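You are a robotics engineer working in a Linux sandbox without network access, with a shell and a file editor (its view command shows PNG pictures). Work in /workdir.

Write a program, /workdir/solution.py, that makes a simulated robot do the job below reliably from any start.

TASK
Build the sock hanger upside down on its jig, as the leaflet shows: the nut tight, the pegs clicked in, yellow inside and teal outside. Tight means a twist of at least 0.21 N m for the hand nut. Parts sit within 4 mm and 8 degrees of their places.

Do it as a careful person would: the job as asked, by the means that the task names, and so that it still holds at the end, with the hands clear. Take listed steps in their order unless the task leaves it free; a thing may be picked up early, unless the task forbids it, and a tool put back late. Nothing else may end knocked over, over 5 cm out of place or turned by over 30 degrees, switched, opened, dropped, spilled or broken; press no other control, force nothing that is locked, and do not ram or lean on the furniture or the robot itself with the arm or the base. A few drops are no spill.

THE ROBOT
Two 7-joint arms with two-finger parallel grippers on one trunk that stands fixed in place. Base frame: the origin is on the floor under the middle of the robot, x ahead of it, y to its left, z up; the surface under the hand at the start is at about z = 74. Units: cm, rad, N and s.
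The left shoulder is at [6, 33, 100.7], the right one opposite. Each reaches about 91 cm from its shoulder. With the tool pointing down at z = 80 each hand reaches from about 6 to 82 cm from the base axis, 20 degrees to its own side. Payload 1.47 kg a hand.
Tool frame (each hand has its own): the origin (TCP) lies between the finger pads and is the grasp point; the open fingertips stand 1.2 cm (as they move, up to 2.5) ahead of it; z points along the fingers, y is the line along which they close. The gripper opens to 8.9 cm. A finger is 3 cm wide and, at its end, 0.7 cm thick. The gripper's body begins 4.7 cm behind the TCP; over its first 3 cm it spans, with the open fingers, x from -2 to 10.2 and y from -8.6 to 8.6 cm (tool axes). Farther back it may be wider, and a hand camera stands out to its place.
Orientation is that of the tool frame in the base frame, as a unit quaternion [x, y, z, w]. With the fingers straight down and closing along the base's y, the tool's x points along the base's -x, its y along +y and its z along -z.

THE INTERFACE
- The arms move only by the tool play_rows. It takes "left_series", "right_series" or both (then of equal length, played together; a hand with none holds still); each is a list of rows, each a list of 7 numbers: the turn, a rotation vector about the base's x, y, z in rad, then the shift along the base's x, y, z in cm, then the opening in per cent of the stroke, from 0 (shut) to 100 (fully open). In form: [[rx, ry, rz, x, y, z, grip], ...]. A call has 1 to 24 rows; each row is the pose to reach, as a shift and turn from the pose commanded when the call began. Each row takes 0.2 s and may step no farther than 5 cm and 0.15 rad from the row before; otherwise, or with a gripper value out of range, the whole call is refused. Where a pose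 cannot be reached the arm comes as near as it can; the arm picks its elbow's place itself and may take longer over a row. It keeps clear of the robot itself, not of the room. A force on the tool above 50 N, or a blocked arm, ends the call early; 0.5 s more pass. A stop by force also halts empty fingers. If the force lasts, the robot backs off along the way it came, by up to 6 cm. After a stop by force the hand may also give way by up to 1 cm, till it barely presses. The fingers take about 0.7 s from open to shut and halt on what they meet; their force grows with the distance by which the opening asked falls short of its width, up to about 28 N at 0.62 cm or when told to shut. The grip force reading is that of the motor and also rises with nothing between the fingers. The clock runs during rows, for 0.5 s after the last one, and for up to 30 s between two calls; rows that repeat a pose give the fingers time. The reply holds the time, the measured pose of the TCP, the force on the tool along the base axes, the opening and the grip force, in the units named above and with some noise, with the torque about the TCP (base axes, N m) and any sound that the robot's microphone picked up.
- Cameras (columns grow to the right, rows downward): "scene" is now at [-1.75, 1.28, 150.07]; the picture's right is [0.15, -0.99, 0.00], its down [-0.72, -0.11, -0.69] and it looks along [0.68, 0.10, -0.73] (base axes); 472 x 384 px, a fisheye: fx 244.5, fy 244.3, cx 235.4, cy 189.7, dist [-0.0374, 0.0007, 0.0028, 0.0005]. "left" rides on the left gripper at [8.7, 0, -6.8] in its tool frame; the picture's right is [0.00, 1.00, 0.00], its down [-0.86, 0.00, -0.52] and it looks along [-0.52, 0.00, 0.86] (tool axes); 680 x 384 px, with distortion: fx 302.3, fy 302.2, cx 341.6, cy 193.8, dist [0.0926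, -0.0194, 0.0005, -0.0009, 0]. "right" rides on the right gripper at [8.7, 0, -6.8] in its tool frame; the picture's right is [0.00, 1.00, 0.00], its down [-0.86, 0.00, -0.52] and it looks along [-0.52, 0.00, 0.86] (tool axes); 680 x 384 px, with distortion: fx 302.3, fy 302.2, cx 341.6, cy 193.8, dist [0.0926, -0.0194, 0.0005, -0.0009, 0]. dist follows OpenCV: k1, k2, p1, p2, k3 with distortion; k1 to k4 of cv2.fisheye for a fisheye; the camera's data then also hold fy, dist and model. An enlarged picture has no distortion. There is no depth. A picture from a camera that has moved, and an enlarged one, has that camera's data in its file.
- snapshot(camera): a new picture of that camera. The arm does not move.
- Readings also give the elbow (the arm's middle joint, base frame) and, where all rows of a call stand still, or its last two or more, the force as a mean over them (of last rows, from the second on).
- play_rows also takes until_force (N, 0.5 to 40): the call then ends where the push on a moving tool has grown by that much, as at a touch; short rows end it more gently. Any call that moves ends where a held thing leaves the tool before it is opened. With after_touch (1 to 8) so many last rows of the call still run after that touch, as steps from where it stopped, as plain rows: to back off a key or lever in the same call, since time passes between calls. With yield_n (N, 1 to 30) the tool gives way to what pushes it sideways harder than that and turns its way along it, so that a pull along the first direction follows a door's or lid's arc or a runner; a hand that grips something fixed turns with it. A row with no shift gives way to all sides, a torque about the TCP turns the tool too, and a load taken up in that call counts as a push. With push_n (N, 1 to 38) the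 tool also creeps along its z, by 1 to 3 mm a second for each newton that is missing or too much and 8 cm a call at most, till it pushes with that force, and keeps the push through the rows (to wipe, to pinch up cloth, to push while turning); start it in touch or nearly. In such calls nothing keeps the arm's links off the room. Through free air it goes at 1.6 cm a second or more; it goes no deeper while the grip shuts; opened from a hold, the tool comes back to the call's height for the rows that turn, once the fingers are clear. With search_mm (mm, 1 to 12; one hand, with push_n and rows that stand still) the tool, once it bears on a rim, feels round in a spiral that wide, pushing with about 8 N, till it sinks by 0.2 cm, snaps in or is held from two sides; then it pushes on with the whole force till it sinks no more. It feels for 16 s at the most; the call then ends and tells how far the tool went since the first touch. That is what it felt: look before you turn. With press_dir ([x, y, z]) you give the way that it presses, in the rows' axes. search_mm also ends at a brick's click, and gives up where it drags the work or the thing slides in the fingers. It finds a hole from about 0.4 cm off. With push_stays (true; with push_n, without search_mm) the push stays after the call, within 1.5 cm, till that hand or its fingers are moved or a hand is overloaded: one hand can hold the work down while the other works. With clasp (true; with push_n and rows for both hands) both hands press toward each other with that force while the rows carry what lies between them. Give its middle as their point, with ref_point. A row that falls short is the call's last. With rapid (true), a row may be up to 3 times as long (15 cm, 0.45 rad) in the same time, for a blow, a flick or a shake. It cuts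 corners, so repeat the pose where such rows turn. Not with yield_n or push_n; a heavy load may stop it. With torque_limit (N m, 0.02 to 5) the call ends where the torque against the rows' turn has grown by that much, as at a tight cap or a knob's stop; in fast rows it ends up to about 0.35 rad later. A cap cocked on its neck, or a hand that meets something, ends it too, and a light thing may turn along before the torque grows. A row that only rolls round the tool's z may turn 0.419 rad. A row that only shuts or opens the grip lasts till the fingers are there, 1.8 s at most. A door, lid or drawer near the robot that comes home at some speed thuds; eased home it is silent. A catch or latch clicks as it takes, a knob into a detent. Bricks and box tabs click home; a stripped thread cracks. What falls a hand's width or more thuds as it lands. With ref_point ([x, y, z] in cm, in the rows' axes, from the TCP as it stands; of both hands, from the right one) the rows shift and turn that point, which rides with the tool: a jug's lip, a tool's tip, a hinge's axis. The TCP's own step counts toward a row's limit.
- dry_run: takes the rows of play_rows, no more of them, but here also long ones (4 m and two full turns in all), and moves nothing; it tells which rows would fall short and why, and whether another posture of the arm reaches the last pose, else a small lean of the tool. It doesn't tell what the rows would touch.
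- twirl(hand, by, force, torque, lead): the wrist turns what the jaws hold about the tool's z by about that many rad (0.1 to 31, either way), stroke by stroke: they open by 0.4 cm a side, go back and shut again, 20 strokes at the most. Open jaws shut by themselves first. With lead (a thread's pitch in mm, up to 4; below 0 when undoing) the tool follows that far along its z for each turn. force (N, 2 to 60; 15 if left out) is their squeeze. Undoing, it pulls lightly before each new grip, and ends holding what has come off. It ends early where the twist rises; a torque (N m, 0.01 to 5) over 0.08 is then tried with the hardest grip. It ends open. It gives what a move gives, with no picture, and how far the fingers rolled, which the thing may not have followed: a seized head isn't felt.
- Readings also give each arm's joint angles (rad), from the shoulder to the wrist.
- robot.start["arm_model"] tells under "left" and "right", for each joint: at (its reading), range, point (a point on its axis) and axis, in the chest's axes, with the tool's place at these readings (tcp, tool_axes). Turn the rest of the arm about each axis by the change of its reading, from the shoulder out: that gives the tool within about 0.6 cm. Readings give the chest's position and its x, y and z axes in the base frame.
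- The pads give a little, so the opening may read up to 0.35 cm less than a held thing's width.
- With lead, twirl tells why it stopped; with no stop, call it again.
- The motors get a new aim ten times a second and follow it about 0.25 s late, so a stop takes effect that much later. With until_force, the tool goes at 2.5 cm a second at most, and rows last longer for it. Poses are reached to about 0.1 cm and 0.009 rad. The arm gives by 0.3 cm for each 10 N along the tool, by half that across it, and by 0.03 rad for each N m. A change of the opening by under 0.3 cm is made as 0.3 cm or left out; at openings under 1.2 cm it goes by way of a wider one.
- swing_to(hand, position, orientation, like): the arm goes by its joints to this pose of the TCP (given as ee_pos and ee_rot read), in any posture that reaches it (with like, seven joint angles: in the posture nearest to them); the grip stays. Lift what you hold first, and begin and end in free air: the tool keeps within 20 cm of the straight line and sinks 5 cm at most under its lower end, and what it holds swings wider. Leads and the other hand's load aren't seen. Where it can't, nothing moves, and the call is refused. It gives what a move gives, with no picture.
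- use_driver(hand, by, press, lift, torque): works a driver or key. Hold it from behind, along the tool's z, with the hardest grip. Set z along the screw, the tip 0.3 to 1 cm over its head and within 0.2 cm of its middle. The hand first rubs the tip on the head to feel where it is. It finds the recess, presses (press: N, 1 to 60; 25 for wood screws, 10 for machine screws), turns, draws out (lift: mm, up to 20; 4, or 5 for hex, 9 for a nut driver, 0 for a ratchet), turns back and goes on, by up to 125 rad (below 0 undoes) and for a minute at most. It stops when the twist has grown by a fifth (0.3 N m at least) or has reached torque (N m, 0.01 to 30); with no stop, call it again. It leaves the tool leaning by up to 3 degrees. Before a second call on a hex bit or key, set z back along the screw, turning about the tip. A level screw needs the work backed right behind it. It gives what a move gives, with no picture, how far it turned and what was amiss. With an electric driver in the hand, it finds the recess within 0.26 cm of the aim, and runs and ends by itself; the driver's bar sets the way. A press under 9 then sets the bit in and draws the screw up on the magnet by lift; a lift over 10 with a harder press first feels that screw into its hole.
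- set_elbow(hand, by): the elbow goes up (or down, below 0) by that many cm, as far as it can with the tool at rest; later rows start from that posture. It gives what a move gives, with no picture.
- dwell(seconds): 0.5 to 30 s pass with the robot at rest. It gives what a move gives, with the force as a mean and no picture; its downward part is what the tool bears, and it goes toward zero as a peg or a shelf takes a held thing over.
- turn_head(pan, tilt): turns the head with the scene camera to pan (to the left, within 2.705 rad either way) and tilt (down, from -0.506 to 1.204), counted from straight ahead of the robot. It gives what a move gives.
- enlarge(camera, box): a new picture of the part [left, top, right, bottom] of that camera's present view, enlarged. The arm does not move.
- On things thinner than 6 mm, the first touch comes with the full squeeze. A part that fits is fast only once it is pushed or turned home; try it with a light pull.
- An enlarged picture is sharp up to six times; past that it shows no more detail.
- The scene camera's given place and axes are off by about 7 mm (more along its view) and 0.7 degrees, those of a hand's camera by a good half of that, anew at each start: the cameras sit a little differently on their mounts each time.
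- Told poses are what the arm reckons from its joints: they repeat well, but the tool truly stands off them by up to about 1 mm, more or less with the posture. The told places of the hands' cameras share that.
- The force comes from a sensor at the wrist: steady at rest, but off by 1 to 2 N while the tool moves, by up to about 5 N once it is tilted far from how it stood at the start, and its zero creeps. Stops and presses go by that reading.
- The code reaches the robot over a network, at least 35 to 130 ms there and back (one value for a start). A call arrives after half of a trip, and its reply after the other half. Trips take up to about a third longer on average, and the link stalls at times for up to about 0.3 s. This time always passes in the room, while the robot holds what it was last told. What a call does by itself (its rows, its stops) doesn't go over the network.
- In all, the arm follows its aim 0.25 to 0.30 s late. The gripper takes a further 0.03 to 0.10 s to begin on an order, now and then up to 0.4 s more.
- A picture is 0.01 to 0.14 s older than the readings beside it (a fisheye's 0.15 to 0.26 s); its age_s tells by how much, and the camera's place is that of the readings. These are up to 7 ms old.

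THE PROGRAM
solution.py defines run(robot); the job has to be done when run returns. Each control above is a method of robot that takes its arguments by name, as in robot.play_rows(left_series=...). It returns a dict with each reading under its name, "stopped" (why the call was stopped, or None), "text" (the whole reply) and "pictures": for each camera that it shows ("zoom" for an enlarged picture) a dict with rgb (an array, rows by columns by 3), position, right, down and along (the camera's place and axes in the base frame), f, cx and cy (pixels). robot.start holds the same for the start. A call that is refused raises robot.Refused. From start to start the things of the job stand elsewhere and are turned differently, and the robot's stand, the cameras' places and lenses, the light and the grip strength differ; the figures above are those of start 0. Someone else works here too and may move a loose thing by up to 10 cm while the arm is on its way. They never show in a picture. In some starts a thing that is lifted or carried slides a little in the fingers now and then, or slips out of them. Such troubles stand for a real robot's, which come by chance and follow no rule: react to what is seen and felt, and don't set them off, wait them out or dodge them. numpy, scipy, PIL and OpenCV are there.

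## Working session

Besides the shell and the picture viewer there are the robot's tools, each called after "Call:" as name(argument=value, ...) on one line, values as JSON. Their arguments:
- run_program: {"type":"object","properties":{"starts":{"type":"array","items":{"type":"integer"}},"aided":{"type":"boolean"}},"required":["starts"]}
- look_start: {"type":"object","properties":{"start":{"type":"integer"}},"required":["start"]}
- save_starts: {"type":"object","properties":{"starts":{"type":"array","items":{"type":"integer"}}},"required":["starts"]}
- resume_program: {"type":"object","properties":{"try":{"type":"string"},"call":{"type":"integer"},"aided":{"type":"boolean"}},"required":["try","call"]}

Start 0 reads:
t: 0.0
left_ee_pos: [36.46, 14.43, 109.69]
left_ee_rot: [0.004, 1.0, 0.003, 0.0]
left_contact_force: [0.0, 0.0, 0.0]
left_ft_torque: [0.0, 0.0, 0.0]
left_grip_width: 8.89
left_grasp_force: 0.0
left_joint angles: [0.963, -0.431, -0.318, 2.061, -0.136, 1.496, -2.464]
left_elbow: [2.89, 40.31, 129.4]
right_ee_pos: [40.17, -22.94, 104.32]
right_ee_rot: [0.0, 1.0, 0.0, 0.0]
right_contact_force: [0.0, 0.0, 0.0]
right_ft_torque: [0.0, 0.0, 0.0]
right_grip_width: 8.89
right_grasp_force: 0.1
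right_joint angles: [1.342, -0.663, -0.789, 2.203, -0.457, 1.454, -2.414]
right_elbow: [6.2, -48.61, 126.11]
chest position: [0.01, -0.02, 100.71]
chest axes: [[1.0, -0.0002, 0.0], [0.0002, 1.0, 0.0], [0.0, 0.0, 1.0]]
head pan, tilt: [0.15, 0.815]
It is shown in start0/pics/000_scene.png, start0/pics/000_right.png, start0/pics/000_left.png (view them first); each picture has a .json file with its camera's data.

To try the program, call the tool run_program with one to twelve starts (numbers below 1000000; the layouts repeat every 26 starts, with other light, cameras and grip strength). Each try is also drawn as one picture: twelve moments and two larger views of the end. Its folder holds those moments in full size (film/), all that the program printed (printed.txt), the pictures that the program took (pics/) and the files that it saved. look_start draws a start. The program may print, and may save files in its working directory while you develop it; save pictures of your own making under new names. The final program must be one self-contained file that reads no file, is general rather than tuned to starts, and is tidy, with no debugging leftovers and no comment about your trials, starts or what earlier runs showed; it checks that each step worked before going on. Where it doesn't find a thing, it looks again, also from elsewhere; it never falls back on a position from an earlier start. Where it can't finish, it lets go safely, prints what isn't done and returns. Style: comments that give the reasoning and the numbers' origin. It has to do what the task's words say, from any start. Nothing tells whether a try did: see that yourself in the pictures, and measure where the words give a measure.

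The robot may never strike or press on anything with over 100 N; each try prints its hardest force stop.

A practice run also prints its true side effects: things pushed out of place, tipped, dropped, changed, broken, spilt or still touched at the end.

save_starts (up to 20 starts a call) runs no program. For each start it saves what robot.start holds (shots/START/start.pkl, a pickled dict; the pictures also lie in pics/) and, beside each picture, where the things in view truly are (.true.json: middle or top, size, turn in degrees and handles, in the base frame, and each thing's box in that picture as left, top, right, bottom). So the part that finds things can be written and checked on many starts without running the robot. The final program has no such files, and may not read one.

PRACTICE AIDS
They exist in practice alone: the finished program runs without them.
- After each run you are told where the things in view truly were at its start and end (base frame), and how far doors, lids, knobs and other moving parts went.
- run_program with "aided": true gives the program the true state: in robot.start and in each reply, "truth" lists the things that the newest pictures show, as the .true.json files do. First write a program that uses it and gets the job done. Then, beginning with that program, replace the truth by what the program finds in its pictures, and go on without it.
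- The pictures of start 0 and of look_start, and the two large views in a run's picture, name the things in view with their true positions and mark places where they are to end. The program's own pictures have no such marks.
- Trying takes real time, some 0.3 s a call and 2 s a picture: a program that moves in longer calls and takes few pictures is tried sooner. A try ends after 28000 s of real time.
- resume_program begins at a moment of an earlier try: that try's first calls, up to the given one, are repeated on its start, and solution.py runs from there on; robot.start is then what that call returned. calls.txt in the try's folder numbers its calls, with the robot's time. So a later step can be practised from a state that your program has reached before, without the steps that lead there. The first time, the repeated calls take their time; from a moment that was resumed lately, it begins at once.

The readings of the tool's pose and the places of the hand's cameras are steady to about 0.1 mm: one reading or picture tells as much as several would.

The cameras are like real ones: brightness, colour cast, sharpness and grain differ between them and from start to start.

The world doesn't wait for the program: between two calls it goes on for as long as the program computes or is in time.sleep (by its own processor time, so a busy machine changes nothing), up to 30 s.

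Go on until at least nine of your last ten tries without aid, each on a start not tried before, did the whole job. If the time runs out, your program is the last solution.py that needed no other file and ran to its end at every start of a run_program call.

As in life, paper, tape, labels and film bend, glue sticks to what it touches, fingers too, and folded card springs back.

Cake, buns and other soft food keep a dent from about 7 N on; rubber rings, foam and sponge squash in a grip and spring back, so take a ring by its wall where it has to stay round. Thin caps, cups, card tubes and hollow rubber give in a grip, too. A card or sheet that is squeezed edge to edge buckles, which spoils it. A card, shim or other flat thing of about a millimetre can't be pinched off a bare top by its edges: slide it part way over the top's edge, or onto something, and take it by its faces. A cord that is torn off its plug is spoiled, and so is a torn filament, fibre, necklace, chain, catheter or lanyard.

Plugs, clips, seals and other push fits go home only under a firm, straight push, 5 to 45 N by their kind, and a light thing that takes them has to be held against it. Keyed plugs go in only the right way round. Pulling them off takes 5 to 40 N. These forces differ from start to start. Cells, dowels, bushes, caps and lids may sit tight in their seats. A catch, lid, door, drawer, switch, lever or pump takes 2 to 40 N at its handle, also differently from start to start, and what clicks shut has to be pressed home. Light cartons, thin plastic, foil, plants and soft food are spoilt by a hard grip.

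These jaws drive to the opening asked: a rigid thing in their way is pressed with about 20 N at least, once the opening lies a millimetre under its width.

```bash
cd /workdir; ls -laR . | head -60; cat start0/pics/*.json; nproc; free -g; python3 -c "import cv2, numpy, scipy; print(cv2.__version__, numpy.__version__, scipy.__version__)"
```

```text
.:
total 16
drwxr-xr-x  4 agent agent 4096 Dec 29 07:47 .
drwxr-xr-x 22 root  root  4096 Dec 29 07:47 ..
drwxr-xr-x  2 agent agent 4096 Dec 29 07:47 pics
drwxr-xr-x  3 agent agent 4096 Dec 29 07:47 start0

./pics:
total 8
drwxr-xr-x 2 agent agent 4096 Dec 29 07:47 .
drwxr-xr-x 4 agent agent 4096 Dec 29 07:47 ..

./start0:
total 12
drwxr-xr-x 3 agent agent 4096 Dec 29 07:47 .
drwxr-xr-x 4 agent agent 4096 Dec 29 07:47 ..
drwxr-xr-x 2 agent agent 4096 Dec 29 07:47 pics

./start0/pics:
total 964
drwxr-xr-x 2 agent agent   4096 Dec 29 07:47 .
drwxr-xr-x 3 agent agent   4096 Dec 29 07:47 ..
-rw-r--r-- 1 agent agent    271 Jan  1  1970 000_left.json
-rw-r--r-- 1 agent agent 332386 Jan  1  1970 000_left.png
-rw-r--r-- 1 agent agent    272 Jan  1  1970 000_right.json
-rw-r--r-- 1 agent agent 368349 Jan  1  1970 000_right.png
-rw-r--r-- 1 agent agent    269 Jan  1  1970 000_scene.json
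-rw-r--r-- 1 agent agent 261164 Jan  1  1970 000_scene.png
{"position": [27.73, 14.29, 116.51], "right": [0.0062, 1.0, 0.0059], "down": [0.8558, -0.0084, 0.5172], "along": [0.5172, 0.0019, -0.8558], "f": 302.3, "cx": 341.6, "cy": 193.8, "fy": 302.2, "dist": [0.0926, -0.0194, 0.0005, -0.0009, 0], "model": "radial", "age_s": 0.02}{"position": [31.48, -22.96, 111.16], "right": [0.0004, 1.0, 0.0001], "down": [0.8559, -0.0004, 0.517], "along": [0.517, -0.0001, -0.8559], "f": 302.3, "cx": 341.6, "cy": 193.8, "fy": 302.2, "dist": [0.0926, -0.0194, 0.0005, -0.0009, 0], "model": "radial", "age_s": 0.025}{"position": [-1.75, 1.28, 150.07], "right": [0.1497, -0.9887, 0.0], "down": [-0.7197, -0.109, -0.6857], "along": [0.678, 0.1027, -0.7279], "f": 244.5, "cx": 235.4, "cy": 189.7, "fy": 244.3, "dist": [-0.0374, 0.0007, 0.0028, 0.0005], "model": "fisheye", "age_s": 0.176}2
               total        used        free      shared  buff/cache   available
Mem:               3           0           3           0           0           3
Swap:              0           0           0
4.12.0 2.3.5 1.16.1
```

View /workdir/start0/pics/000_scene.png

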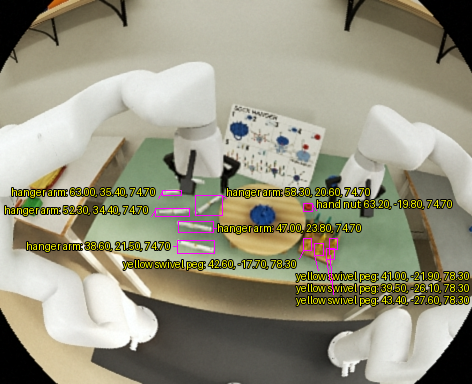

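View /workdir/start0/pics/000_right.png

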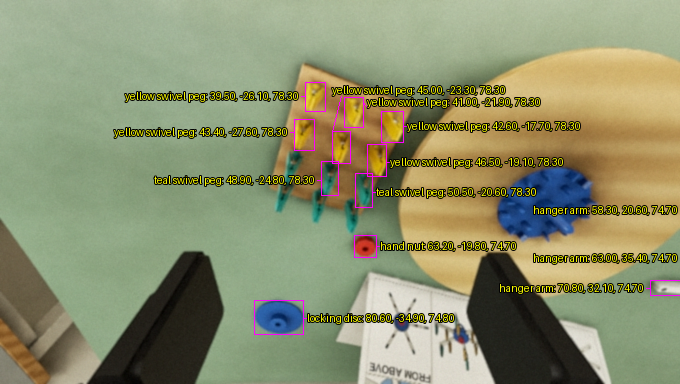

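View /workdir/start0/pics/000_left.png

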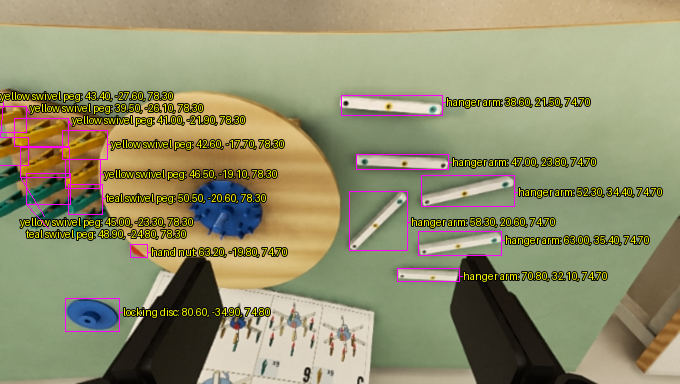

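Call:
save_starts(starts=[0,1,2,3,4,5,6,7,8,9,10,11,12])

```text
shots/0: start.pkl, pics/000_scene.true.json, pics/000_right.true.json, pics/000_left.true.json
shots/1: start.pkl, pics/000_scene.true.json, pics/000_right.true.json, pics/000_left.true.json
shots/2: start.pkl, pics/000_scene.true.json, pics/000_right.true.json, pics/000_left.true.json
shots/3: start.pkl, pics/000_scene.true.json, pics/000_right.true.json, pics/000_left.true.json
shots/4: start.pkl, pics/000_scene.true.json, pics/000_right.true.json, pics/000_left.true.json
shots/5: start.pkl, pics/000_scene.true.json, pics/000_right.true.json, pics/000_left.true.json
shots/6: start.pkl, pics/000_scene.true.json, pics/000_right.true.json, pics/000_left.true.json
shots/7: start.pkl, pics/000_scene.true.json, pics/000_right.true.json, pics/000_left.true.json
shots/8: start.pkl, pics/000_scene.true.json, pics/000_right.true.json, pics/000_left.true.json
shots/9: start.pkl, pics/000_scene.true.json, pics/000_right.true.json, pics/000_left.true.json
shots/10: start.pkl, pics/000_scene.true.json, pics/000_right.true.json, pics/000_left.true.json
shots/11: start.pkl, pics/000_scene.true.json, pics/000_right.true.json, pics/000_left.true.json
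shots/12: start.pkl, pics/000_scene.true.json, pics/000_right.true.json, pics/000_left.true.json
```

```bash
cd /workdir; ls -R shots | head -40; cat shots/0/pics/*scene*.true.json | head -150
```

```text
shots:
0
1
10
11
12
2
3
4
5
6
7
8
9

shots/0:
pics
start.pkl

shots/0/pics:
000_left.json
000_left.png
000_left.true.json
000_right.json
000_right.png
000_right.true.json
000_scene.json
000_scene.png
000_scene.true.json

shots/1:
pics
start.pkl

shots/1/pics:
000_left.json
000_left.png
000_left.true.json
000_right.json
000_right.png
{"time_s": 0.0, "things": [{"name": "hanger arm", "centre": [38.6, 21.5, 74.7], "size": [13.7, 1.2, 1.4], "yaw": 85.0, "tilt": 0, "foot_top_z": [74.0, 75.4], "box": [177, 240, 214, 253]}, {"name": "hanger arm", "centre": [47.0, 23.8, 74.7], "size": [13.7, 1.2, 1.4], "yaw": -94.0, "tilt": 0, "foot_top_z": [74.0, 75.4], "box": [178, 221, 213, 232]}, {"name": "hanger arm", "centre": [70.8, 32.1, 74.7], "size": [13.7, 1.2, 1.4], "yaw": 86.0, "tilt": 0, "foot_top_z": [74.0, 75.4]}, {"name": "hanger arm", "centre": [52.3, 34.4, 74.7], "size": [13.7, 1.2, 1.4], "yaw": 106.0, "tilt": 0, "foot_top_z": [74.0, 75.4], "box": [155, 208, 189, 216]}, {"name": "hanger arm", "centre": [63.0, 35.4, 74.7], "size": [13.7, 1.2, 1.4], "yaw": 103.0, "tilt": 0, "foot_top_z": [74.0, 75.4], "box": [162, 190, 181, 195]}, {"name": "hanger arm", "centre": [58.3, 20.6, 74.7], "size": [13.7, 1.2, 1.4], "yaw": 142.0, "tilt": 0, "foot_top_z": [74.0, 75.4], "box": [195, 195, 222, 215]}, {"name": "locking disc", "centre": [80.6, -34.9, 74.8], "size": [8.8, 8.8, 1.6], "yaw": 52.0, "tilt": 0, "foot_top_z": [74.0, 75.6]}, {"name": "hand nut", "centre": [63.2, -19.8, 74.7], "size": [3.3, 3.2, 1.4], "yaw": -114.0, "tilt": 0, "foot_top_z": [74.0, 75.4], "box": [303, 203, 312, 211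]}, {"name": "yellow swivel peg", "centre": [42.6, -17.7, 78.3], "size": [1.8, 1.2, 7.3], "yaw": -110.0, "tilt": 0, "foot_top_z": [74.7, 82.0], "box": [303, 238, 311, 250]}, {"name": "yellow swivel peg", "centre": [41.0, -21.9, 78.3], "size": [1.8, 1.2, 7.3], "yaw": -110.0, "tilt": 0, "foot_top_z": [74.7, 82.0], "box": [314, 243, 323, 255]}, {"name": "yellow swivel peg", "centre": [39.5, -26.1, 78.3], "size": [1.8, 1.2, 7.3], "yaw": -110.0, "tilt": 0, "foot_top_z": [74.7, 82.0], "box": [326, 248, 334, 259]}, {"name": "yellow swivel peg", "centre": [46.5, -19.1, 78.3], "size": [1.8, 1.2, 7.3], "yaw": -110.0, "tilt": 0, "foot_top_z": [74.7, 82.0]}, {"name": "yellow swivel peg", "centre": [45.0, -23.3, 78.3], "size": [1.8, 1.2, 7.3], "yaw": -110.0, "tilt": 0, "foot_top_z": [74.7, 82.0]}, {"name": "yellow swivel peg", "centre": [43.4, -27.6, 78.3], "size": [1.8, 1.2, 7.3], "yaw": -110.0, "tilt": 0, "foot_top_z": [74.7, 82.0], "box": [329, 238, 337, 249]}, {"name": "teal swivel peg", "centre": [50.5, -20.6, 78.3], "size": [1.8, 1.2, 7.3], "yaw": -110.0, "tilt": 0, "foot_top_z": [74.7, 82.0]}, {"name": "teal swivel peg", "centre": [48.9, -24.8, 78.3], "size": [1.8, 1.2, 7.3], "yaw": -110.0, "tilt": 0, "foot_top_z": [74.7, 82.0]}]}
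```

```bash
cd /workdir; cat > tools_show.py <<'E'
import json,sys,pickle
for s in sys.argv[1:]:
    print('==',s)
    seen={}
    for c in ['scene','right','left']:
        d=json.load(open(f'shots/{s}/pics/000_{c}.true.json'))
        for k in d:
            if k not in('things','time_s'): print(k,d[k])
        for t in d['things']:
            key=(t['name'],tuple(t.get('centre',t.get('top',[]))))
            t=dict(t); t.pop('box',None)
            seen[key]=t
    for k in sorted(seen): print(seen[k])
E
python3 tools_show.py 0 1; python3 -c "
import pickle
d=pickle.load(open('shots/0/start.pkl','rb'))
for k,v in d.items():
    if k!='pictures': print(k,v)
print({k:(v if k!='rgb' else v.shape) for k,v in d['pictures']['scene'].items()})
"
```

```text
== 0
{'name': 'hand nut', 'centre': [63.2, -19.8, 74.7], 'size': [3.3, 3.2, 1.4], 'yaw': -114.0, 'tilt': 0, 'foot_top_z': [74.0, 75.4]}
{'name': 'hanger arm', 'centre': [38.6, 21.5, 74.7], 'size': [13.7, 1.2, 1.4], 'yaw': 85.0, 'tilt': 0, 'foot_top_z': [74.0, 75.4]}
{'name': 'hanger arm', 'centre': [47.0, 23.8, 74.7], 'size': [13.7, 1.2, 1.4], 'yaw': -94.0, 'tilt': 0, 'foot_top_z': [74.0, 75.4]}
{'name': 'hanger arm', 'centre': [52.3, 34.4, 74.7], 'size': [13.7, 1.2, 1.4], 'yaw': 106.0, 'tilt': 0, 'foot_top_z': [74.0, 75.4]}
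{'name': 'hanger arm', 'centre': [58.3, 20.6, 74.7], 'size': [13.7, 1.2, 1.4], 'yaw': 142.0, 'tilt': 0, 'foot_top_z': [74.0, 75.4]}
{'name': 'hanger arm', 'centre': [63.0, 35.4, 74.7], 'size': [13.7, 1.2, 1.4], 'yaw': 103.0, 'tilt': 0, 'foot_top_z': [74.0, 75.4]}
{'name': 'hanger arm', 'centre': [70.8, 32.1, 74.7], 'size': [13.7, 1.2, 1.4], 'yaw': 86.0, 'tilt': 0, 'foot_top_z': [74.0, 75.4]}
{'name': 'locking disc', 'centre': [80.6, -34.9, 74.8], 'size': [8.8, 8.8, 1.6], 'yaw': 52.0, 'tilt': 0, 'foot_top_z': [74.0, 75.6]}
{'name': 'teal swivel peg', 'centre': [48.9, -24.8, 78.3], 'size': [1.8, 1.2, 7.3], 'yaw': -110.0, 'tilt': 0, 'foot_top_z': [74.7, 82.0]}
{'name': 'teal swivel peg', 'centre': [50.5, -20.6, 78.3], 'size': [1.8, 1.2, 7.3], 'yaw': -110.0, 'tilt': 0, 'foot_top_z': [74.7, 82.0]}
{'name': 'yellow swivel peg', 'centre': [39.5, -26.1, 78.3], 'size': [1.8, 1.2, 7.3], 'yaw': -110.0, 'tilt': 0, 'foot_top_z': [74.7, 82.0]}
{'name': 'yellow swivel peg', 'centre': [41.0, -21.9, 78.3], 'size': [1.8, 1.2, 7.3], 'yaw': -110.0, 'tilt': 0, 'foot_top_z': [74.7, 82.0]}
{'name': 'yellow swivel peg', 'centre': [42.6, -17.7, 78.3], 'size': [1.8, 1.2, 7.3], 'yaw': -110.0, 'tilt': 0, 'foot_top_z': [74.7, 82.0]}
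{'name': 'yellow swivel peg', 'centre': [43.4, -27.6, 78.3], 'size': [1.8, 1.2, 7.3], 'yaw': -110.0, 'tilt': 0, 'foot_top_z': [74.7, 82.0]}
{'name': 'yellow swivel peg', 'centre': [45.0, -23.3, 78.3], 'size': [1.8, 1.2, 7.3], 'yaw': -110.0, 'tilt': 0, 'foot_top_z': [74.7, 82.0]}
{'name': 'yellow swivel peg', 'centre': [46.5, -19.1, 78.3], 'size': [1.8, 1.2, 7.3], 'yaw': -110.0, 'tilt': 0, 'foot_top_z': [74.7, 82.0]}
== 1
{'name': 'hand nut', 'centre': [62.4, -38.7, 74.7], 'size': [3.3, 3.2, 1.4], 'yaw': -105.0, 'tilt': 0, 'foot_top_z': [74.0, 75.4]}
{'name': 'hanger arm', 'centre': [33.1, 18.4, 74.7], 'size': [13.7, 1.2, 1.4], 'yaw': -118.0, 'tilt': 0, 'foot_top_z': [74.0, 75.4]}
{'name': 'hanger arm', 'centre': [38.5, 37.1, 74.7], 'size': [13.7, 1.2, 1.4], 'yaw': 39.0, 'tilt': 0, 'foot_top_z': [74.0, 75.4]}
{'name': 'hanger arm', 'centre': [47.8, 34.0, 74.7], 'size': [13.7, 1.2, 1.4], 'yaw': 101.0, 'tilt': 0, 'foot_top_z': [74.0, 75.4]}
{'name': 'hanger arm', 'centre': [48.5, 18.8, 74.7], 'size': [13.7, 1.2, 1.4], 'yaw': 116.0, 'tilt': 0, 'foot_top_z': [74.0, 75.4]}
{'name': 'hanger arm', 'centre': [65.9, -16.5, 74.7], 'size': [13.7, 1.2, 1.4], 'yaw': -86.0, 'tilt': 0, 'foot_top_z': [74.0, 75.4]}
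{'name': 'hanger arm', 'centre': [68.1, 25.6, 74.7], 'size': [13.7, 1.2, 1.4], 'yaw': 115.0, 'tilt': 0, 'foot_top_z': [74.0, 75.4]}
{'name': 'locking disc', 'centre': [56.5, -28.2, 74.8], 'size': [8.8, 8.8, 1.6], 'yaw': 112.0, 'tilt': 0, 'foot_top_z': [74.0, 75.6]}
{'name': 'teal swivel peg', 'centre': [41.2, -26.5, 78.3], 'size': [1.8, 1.2, 7.3], 'yaw': -97.0, 'tilt': 0, 'foot_top_z': [74.7, 82.0]}
{'name': 'teal swivel peg', 'centre': [41.7, -22.0, 78.3], 'size': [1.8, 1.2, 7.3], 'yaw': -97.0, 'tilt': 0, 'foot_top_z': [74.7, 82.0]}
{'name': 'yellow swivel peg', 'centre': [32.3, -29.9, 78.3], 'size': [1.8, 1.2, 7.3], 'yaw': -97.0, 'tilt': 0, 'foot_top_z': [74.7, 82.0]}
{'name': 'yellow swivel peg', 'centre': [32.8, -25.4, 78.3], 'size': [1.8, 1.2, 7.3], 'yaw': -97.0, 'tilt': 0, 'foot_top_z': [74.7, 82.0]}
{'name': 'yellow swivel peg', 'centre': [33.4, -21.0, 78.3], 'size': [1.8, 1.2, 7.3], 'yaw': -97.0, 'tilt': 0, 'foot_top_z': [74.7, 82.0]}
{'name': 'yellow swivel peg', 'centre': [36.4, -30.4, 78.3], 'size': [1.8, 1.2, 7.3], 'yaw': -97.0, 'tilt': 0, 'foot_top_z': [74.7, 82.0]}
{'name': 'yellow swivel peg', 'centre': [37.0, -25.9, 78.3], 'size': [1.8, 1.2, 7.3], 'yaw': -97.0, 'tilt': 0, 'foot_top_z': [74.7, 82.0]}
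{'name': 'yellow swivel peg', 'centre': [37.6, -21.5, 78.3], 'size': [1.8, 1.2, 7.3], 'yaw': -97.0, 'tilt': 0, 'foot_top_z': [74.7, 82.0]}
stopped None
text t: 0.0
left_ee_pos: [36.46, 14.43, 109.69]
left_ee_rot: [0.004, 1.0, 0.003, 0.0]
left_contact_force: [0.0, 0.0, 0.0]
left_ft_torque: [0.0, 0.0, 0.0]
left_grip_width: 8.89
left_grasp_force: 0.0
left_joint angles: [0.963, -0.431, -0.318, 2.061, -0.136, 1.496, -2.464]
left_elbow: [2.89, 40.31, 129.4]
right_ee_pos: [40.17, -22.94, 104.32]
right_ee_rot: [0.0, 1.0, 0.0, 0.0]
right_contact_force: [0.0, 0.0, 0.0]
right_ft_torque: [0.0, 0.0, 0.0]
right_grip_width: 8.89
right_grasp_force: 0.1
right_joint angles: [1.342, -0.663, -0.789, 2.203, -0.457, 1.454, -2.414]
right_elbow: [6.2, -48.61, 126.11]
chest position: [0.01, -0.02, 100.71]
chest axes: [[1.0, -0.0002, 0.0], [0.0002, 1.0, 0.0], [0.0, 0.0, 1.0]]
head pan, tilt: [0.15, 0.815]
t 0.0
left_ee_pos [36.46, 14.43, 109.69]
left_ee_rot [0.004, 1.0, 0.003, 0.0]
left_contact_force [0.0, 0.0, 0.0]
left_ft_torque [0.0, 0.0, 0.0]
left_grip_width 8.89
left_grasp_force 0.0
left_joint angles [0.963, -0.431, -0.318, 2.061, -0.136, 1.496, -2.464]
left_elbow [2.89, 40.31, 129.4]
right_ee_pos [40.17, -22.94, 104.32]
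right_ee_rot [0.0, 1.0, 0.0, 0.0]
right_contact_force [0.0, 0.0, 0.0]
right_ft_torque [0.0, 0.0, 0.0]
right_grip_width 8.89
right_grasp_force 0.1
right_joint angles [1.342, -0.663, -0.789, 2.203, -0.457, 1.454, -2.414]
right_elbow [6.2, -48.61, 126.11]
chest position [0.01, -0.02, 100.71]
chest axes [[1.0, -0.0002, 0.0], [0.0002, 1.0, 0.0], [0.0, 0.0, 1.0]]
head pan, tilt [0.15, 0.815]
arm_model {'left': {'at': [0.9629, -0.43127, -0.31748, 2.06193, -0.13579, 1.49522, -2.46406], 'range': [[-3.05433, 3.05433], [-2.02458, 2.05949], [-3.05433, 3.05433], [-0.05236, 3.15905], [-3.05433, 3.05433], [-1.65806, 3.10669], [-3.05433, 3.05433]], 'point': [[6.0, 33.0, 0.0], [6.0, 33.0, 0.0], [-0.99, 43.05, 26.62], [2.94, 40.27, 28.7], [30.53, 19.12, 33.68], [30.53, 19.12, 33.68], [36.43, 14.37, 23.96]], 'axis': [[0.0, 0.0, -1.0], [0.8209, 0.5711, 0.0], [0.2387, -0.3431, -0.9085], [0.6179, 0.7754, -0.1305], [-0.7732, 0.6293, 0.0783], [0.6316, 0.7753, 0.0045], [-0.0007, -0.0052, 1.0]], 'slides': [False, False, False, False, False, False, False], 'tcp': [36.44, 14.45, 8.98], 'tool_axes': [[-1.0, 0.0061, -0.0007], [0.0061, 1.0, 0.0052], [0.0007, 0.0052, -1.0]]}, 'right': {'at': [1.34146, -0.66305, -0.78941, 2.2033, -0.45658, 1.45438, -2.41431], 'range': [[-3.05433, 3.05433], [-2.02458, 2.05949], [-3.05433, 3.05433], [-0.05236, 3.15905], [-3.05433, 3.05433], [-1.65806, 3.10669], [-3.05433, 3.05433]], 'point': [[6.0, -33.0, 0.0], [6.0, -33.0, 0.0], [1.9, -50.56, 23.09], [6.19, -48.57, 25.37], [34.48, -27.97, 28.3], [34.48, -27.97, 28.3], [40.16, -22.93, 18.6]], 'axis': [[0.0, 0.0, 1.0], [-0.9738, 0.2273, 0.0], [-0.1399, -0.5994, 0.7882], [-0.5586, 0.705, 0.437], [0.7421, 0.6601, -0.1163], [-0.6647, 0.7471, -0.001], [0.0006, -0.0008, -1.0]], 'slides': [False, False, False, False, False, False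, False], 'tcp': [40.17, -22.94, 3.62], 'tool_axes': [[-1.0, 0.0001, -0.0006], [0.0001, 1.0, -0.0008], [0.0006, -0.0008, -1.0]]}}
{'position': array([ -1.75,   1.28, 150.07]), 'right': array([ 0.1497, -0.9887,  0.    ]), 'down': array([-0.7197, -0.109 , -0.6857]), 'along': array([ 0.678 ,  0.1027, -0.7279]), 'f': 244.5, 'cx': 235.4, 'cy': 189.7, 'fy': 244.3, 'dist': array([-0.0374,  0.0007,  0.0028,  0.0005]), 'model': 'fisheye', 'age_s': 0.176, 'rgb': (384, 472, 3)}
```

Call:
save_starts(starts=[13,14,15,16,17,18,19,20,21,22,23,24,25])

```text
shots/13: start.pkl, pics/000_scene.true.json, pics/000_right.true.json, pics/000_left.true.json
shots/14: start.pkl, pics/000_scene.true.json, pics/000_right.true.json, pics/000_left.true.json
shots/15: start.pkl, pics/000_scene.true.json, pics/000_right.true.json, pics/000_left.true.json
shots/16: start.pkl, pics/000_scene.true.json, pics/000_right.true.json, pics/000_left.true.json
shots/17: start.pkl, pics/000_scene.true.json, pics/000_right.true.json, pics/000_left.true.json
shots/18: start.pkl, pics/000_scene.true.json, pics/000_right.true.json, pics/000_left.true.json
shots/19: start.pkl, pics/000_scene.true.json, pics/000_right.true.json, pics/000_left.true.json
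shots/20: start.pkl, pics/000_scene.true.json, pics/000_right.true.json, pics/000_left.true.json
shots/21: start.pkl, pics/000_scene.true.json, pics/000_right.true.json, pics/000_left.true.json
shots/22: start.pkl, pics/000_scene.true.json, pics/000_right.true.json, pics/000_left.true.json
shots/23: start.pkl, pics/000_scene.true.json, pics/000_right.true.json, pics/000_left.true.json
shots/24: start.pkl, pics/000_scene.true.json, pics/000_right.true.json, pics/000_left.true.json
shots/25: start.pkl, pics/000_scene.true.json, pics/000_right.true.json, pics/000_left.true.json
```

```bash
cd /workdir; mkdir -p my; cat > mont.py <<'E'
import sys,cv2,numpy as np
def mont(files,out,cols=3,scale=1.0,labels=None):
    ims=[cv2.imread(f) if isinstance(f,str) else f for f in files]
    ims=[cv2.resize(i,None,fx=scale,fy=scale,interpolation=cv2.INTER_AREA if scale<1 else cv2.INTER_CUBIC) for i in ims]
    h=max(i.shape[0] for i in ims); w=max(i.shape[1] for i in ims)
    rows=(len(ims)+cols-1)//cols
    M=np.zeros((rows*h,cols*w,3),np.uint8)
    for k,i in enumerate(ims):
        i=i.copy()
        lab=labels[k] if labels else (files[k].split('/')[-1] if isinstance(files[k],str) else str(k))
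        cv2.putText(i,lab,(4,14),0,0.45,(0,0,255),1)
        M[k//cols*h:k//cols*h+i.shape[0],k%cols*w:k%cols*w+i.shape[1]]=i
    cv2.imwrite(out,M)
if __name__=='__main__':
    mont(sys.argv[4:],sys.argv[1],int(sys.argv[2]),float(sys.argv[3]))
E
python3 -c "
from mont import *
mont([f'shots/{s}/pics/000_scene.png' for s in range(12)],'my/m0.png',4,1.0,[str(s) for s in range(12)])
mont([f'shots/{s}/pics/000_scene.png' for s in range(12,26)],'my/m1.png',4,1.0,[str(s) for s in range(12,26)])
"
cat > solution.py <<'E'
import numpy as np
def run(robot):
    r=robot.enlarge(camera='scene',box=[215,95,335,190])
    r=robot.enlarge(camera='left',box=[180,160,280,260])
    r=robot.enlarge(camera='left',box=[335,80,450,180])
    r=robot.enlarge(camera='right',box=[270,60,410,240])
    r=robot.enlarge(camera='right',box=[240,225,390,345])
    print(r['text']); print({k:(v if k!='rgb' else v.shape) for k,v in r['pictures']['zoom'].items()})
    print(r.keys())
E
```

```text
(no output)
```

Call:
run_program(starts=[0], aided=true)

```text
start 0: the program ran to its end; ended at 1 s after 5 calls; force stops 0; side effects: none; picture: runs/003_start0/film.png
truly, at the start (base frame, cm): hanger arm middle [38.6, 21.5, 74.7], turned 85.0 degrees; hanger arm middle [47.0, 23.8, 74.7], turned -94.0 degrees; hanger arm middle [70.8, 32.1, 74.7], turned 86.0 degrees; hanger arm middle [52.3, 34.4, 74.7], turned 106.0 degrees; hanger arm middle [63.0, 35.4, 74.7], turned 103.0 degrees; hanger arm middle [58.3, 20.6, 74.7], turned 142.0 degrees; locking disc middle [80.6, -34.9, 74.8], turned 52.0 degrees; hand nut middle [63.2, -19.8, 74.7], turned -114.0 degrees; yellow swivel peg middle [42.6, -17.7, 78.3], turned -110.0 degrees; yellow swivel peg middle [41.0, -21.9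, 78.3], turned -110.0 degrees; yellow swivel peg middle [39.5, -26.1, 78.3], turned -110.0 degrees; yellow swivel peg middle [46.5, -19.1, 78.3], turned -110.0 degrees; yellow swivel peg middle [45.0, -23.3, 78.3], turned -110.0 degrees; yellow swivel peg middle [43.4, -27.6, 78.3], turned -110.0 degrees; teal swivel peg middle [50.5, -20.6, 78.3], turned -110.0 degrees; teal swivel peg middle [48.9, -24.8, 78.3], turned -110.0 degrees
truly, at the end (base frame, cm): hanger arm middle [38.6, 21.5, 74.7], turned 85.0 degrees; hanger arm middle [47.0, 23.8, 74.7], turned -94.0 degrees; hanger arm middle [70.8, 32.1, 74.7], turned 86.0 degrees; hanger arm middle [52.3, 34.4, 74.7], turned 106.0 degrees; hanger arm middle [63.0, 35.4, 74.7], turned 103.0 degrees; hanger arm middle [58.3, 20.6, 74.7], turned 142.0 degrees; locking disc middle [80.6, -34.9, 74.8], turned 52.0 degrees; hand nut middle [63.2, -19.8, 74.7], turned -114.0 degrees; yellow swivel peg middle [42.6, -17.7, 78.3], turned -110.0 degrees; yellow swivel peg middle [41.0, -21.9, 78.3], turned -110.0 degrees; yellow swivel peg middle [39.5, -26.1, 78.3], turned -110.0 degrees; yellow swivel peg middle [46.5, -19.1, 78.3], turned -110.0 degrees; yellow swivel peg middle [45.0, -23.3, 78.3], turned -110.0 degrees; yellow swivel peg middle [43.4, -27.6, 78.3], turned -110.0 degrees; teal swivel peg middle [50.5, -20.6, 78.3], turned -110.0 degrees; teal swivel peg middle [48.9, -24.8, 78.3], turned -110.0 degrees
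3.29 times; it has an f, cx and cy of its own
{'position': array([ 31.48, -22.95, 111.16]), 'right': array([ 3.e-04,  1.e+00, -0.e+00]), 'down': array([ 8.559e-01, -2.000e-04,  5.170e-01]), 'along': array([ 5.170e-01, -1.000e-04, -8.559e-01]), 'f': 993.9, 'cx': 425.5, 'cy': -101.5, 'age_s': 0.017, 'rgb': (385, 680, 3)}
dict_keys(['stopped', 'text', '3.29 times; it has an f, cx and cy of its own', 'truth', 'pictures'])
```

View /workdir/my/m0.png

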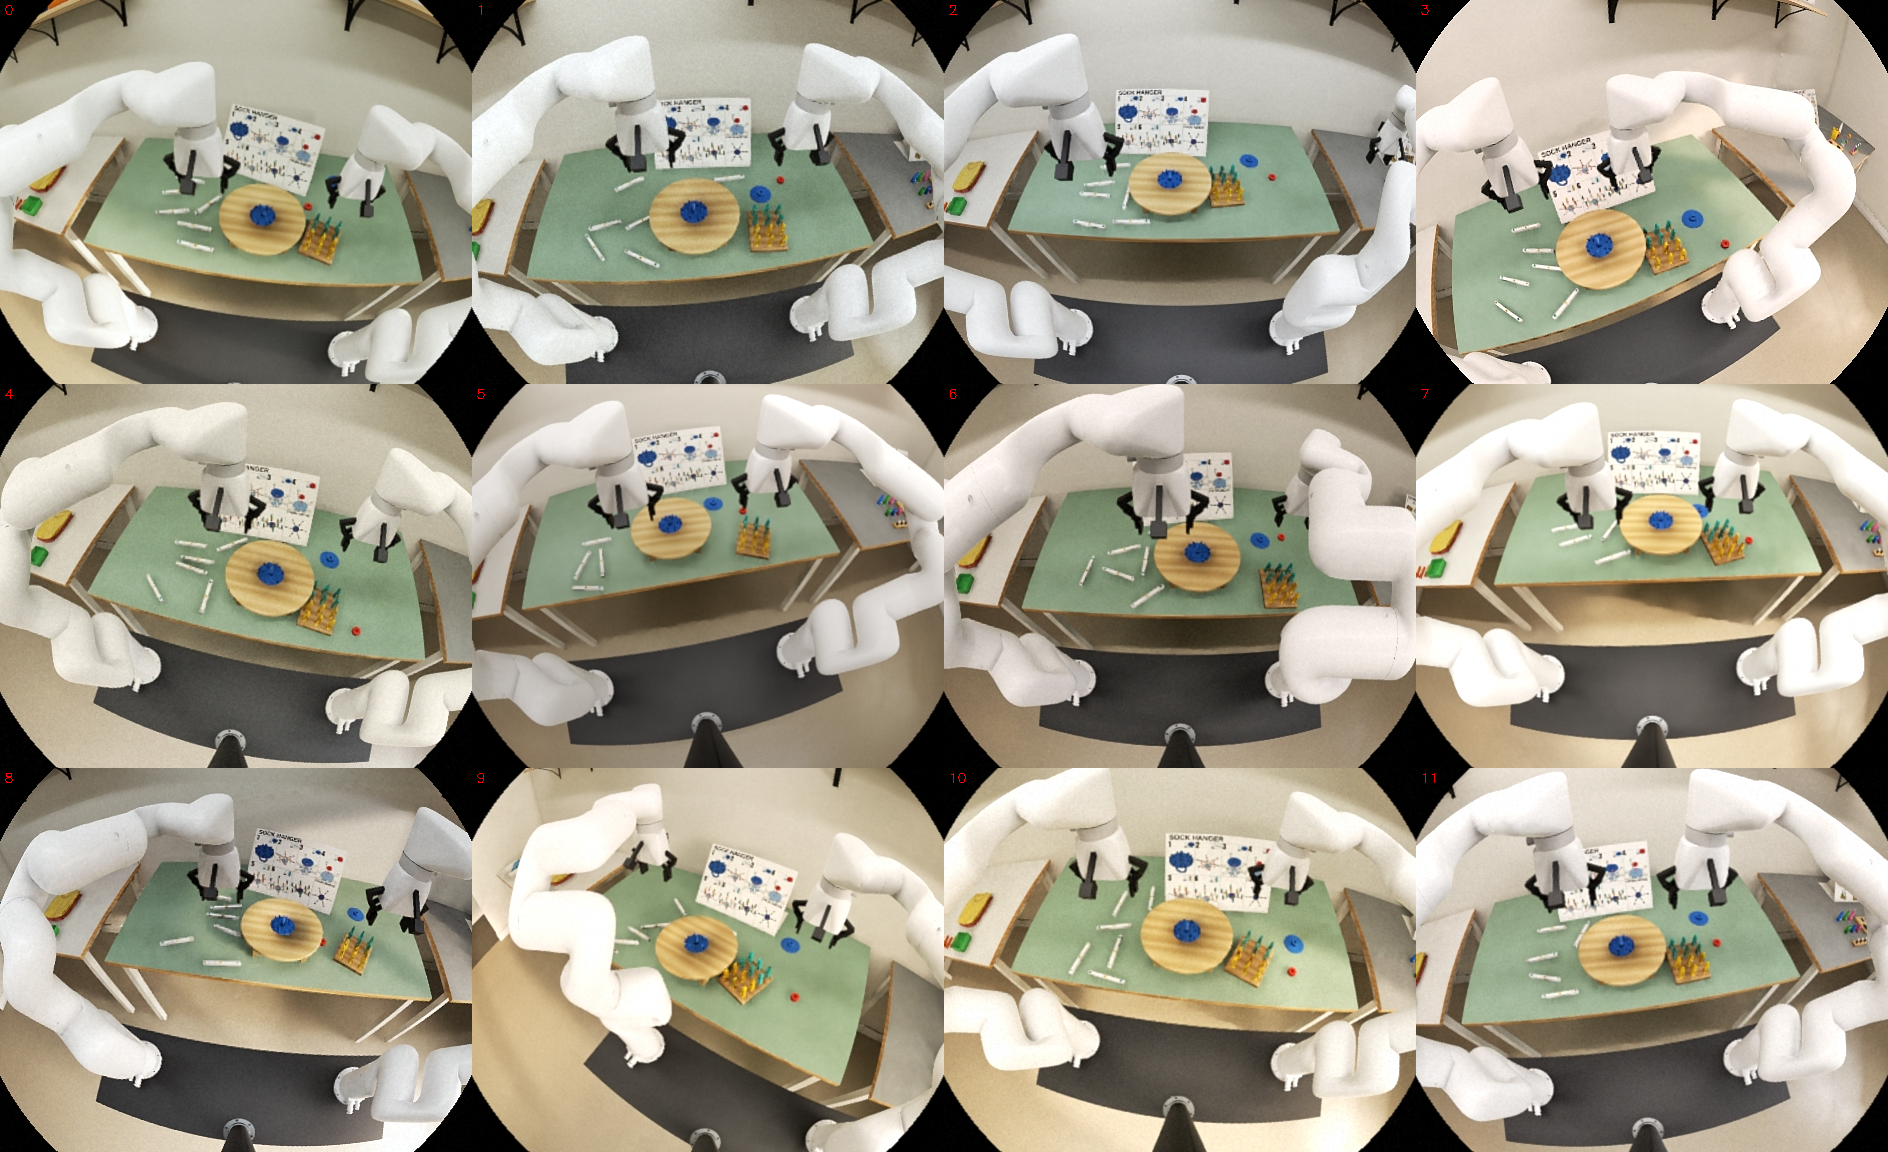

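```bash
cd /workdir; ls -R runs/003_start0 | head -50; cat runs/003_start0/calls.txt; cat runs/003_start0/printed.txt
```

```text
runs/003_start0:
calls.txt
film
film.png
pics
printed.txt
solution.py

runs/003_start0/film:
00_0s.png
01_0s.png
02_0s.png
03_0s.png
04_0s.png
05_0s.png
06_1s.png
07_1s.png
08_1s.png
09_1s.png
10_1s.png
11_1s.png

runs/003_start0/pics:
000_left.json
000_left.png
000_right.json
000_right.png
000_scene.json
000_scene.png
001_zoom.json
001_zoom.png
002_zoom.json
002_zoom.png
003_zoom.json
003_zoom.png
004_zoom.json
004_zoom.png
005_zoom.json
005_zoom.png
1 0.1 s enlarge
2 0.2 s enlarge
3 0.4 s enlarge
4 0.5 s enlarge
5 0.7 s enlarge
3.29 times; it has an f, cx and cy of its own
{'position': array([ 31.48, -22.95, 111.16]), 'right': array([ 3.e-04,  1.e+00, -0.e+00]), 'down': array([ 8.559e-01, -2.000e-04,  5.170e-01]), 'along': array([ 5.170e-01, -1.000e-04, -8.559e-01]), 'f': 993.9, 'cx': 425.5, 'cy': -101.5, 'age_s': 0.017, 'rgb': (385, 680, 3)}
dict_keys(['stopped', 'text', '3.29 times; it has an f, cx and cy of its own', 'truth', 'pictures'])
```

View /workdir/runs/003_start0/film.png

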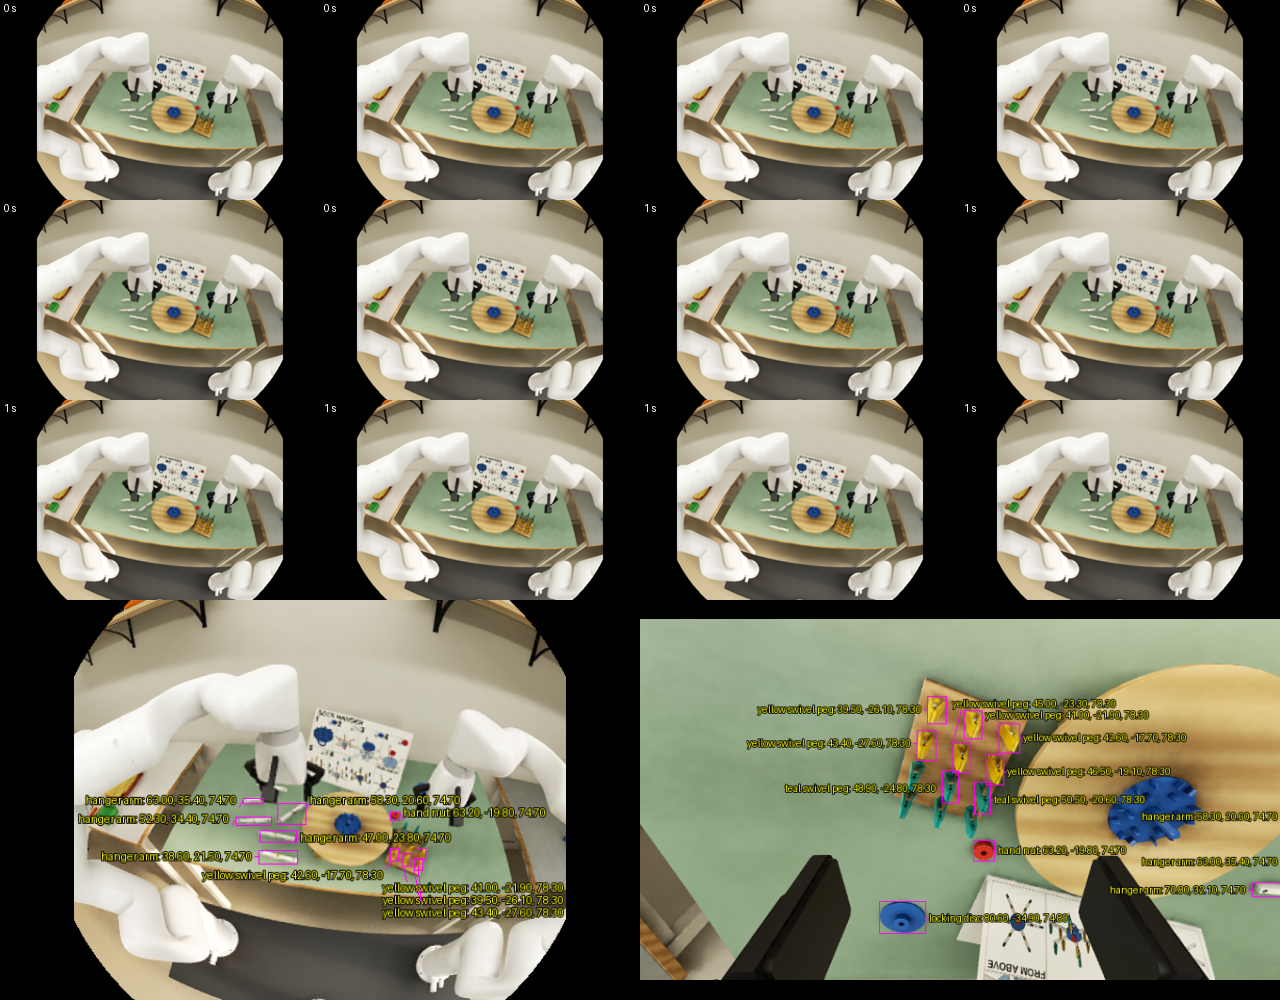

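```bash
cd /workdir; python3 mont.py my/m.png 2 1.3 runs/003_start0/pics/00[1-5]_zoom.png
```

```text
(no output)
```

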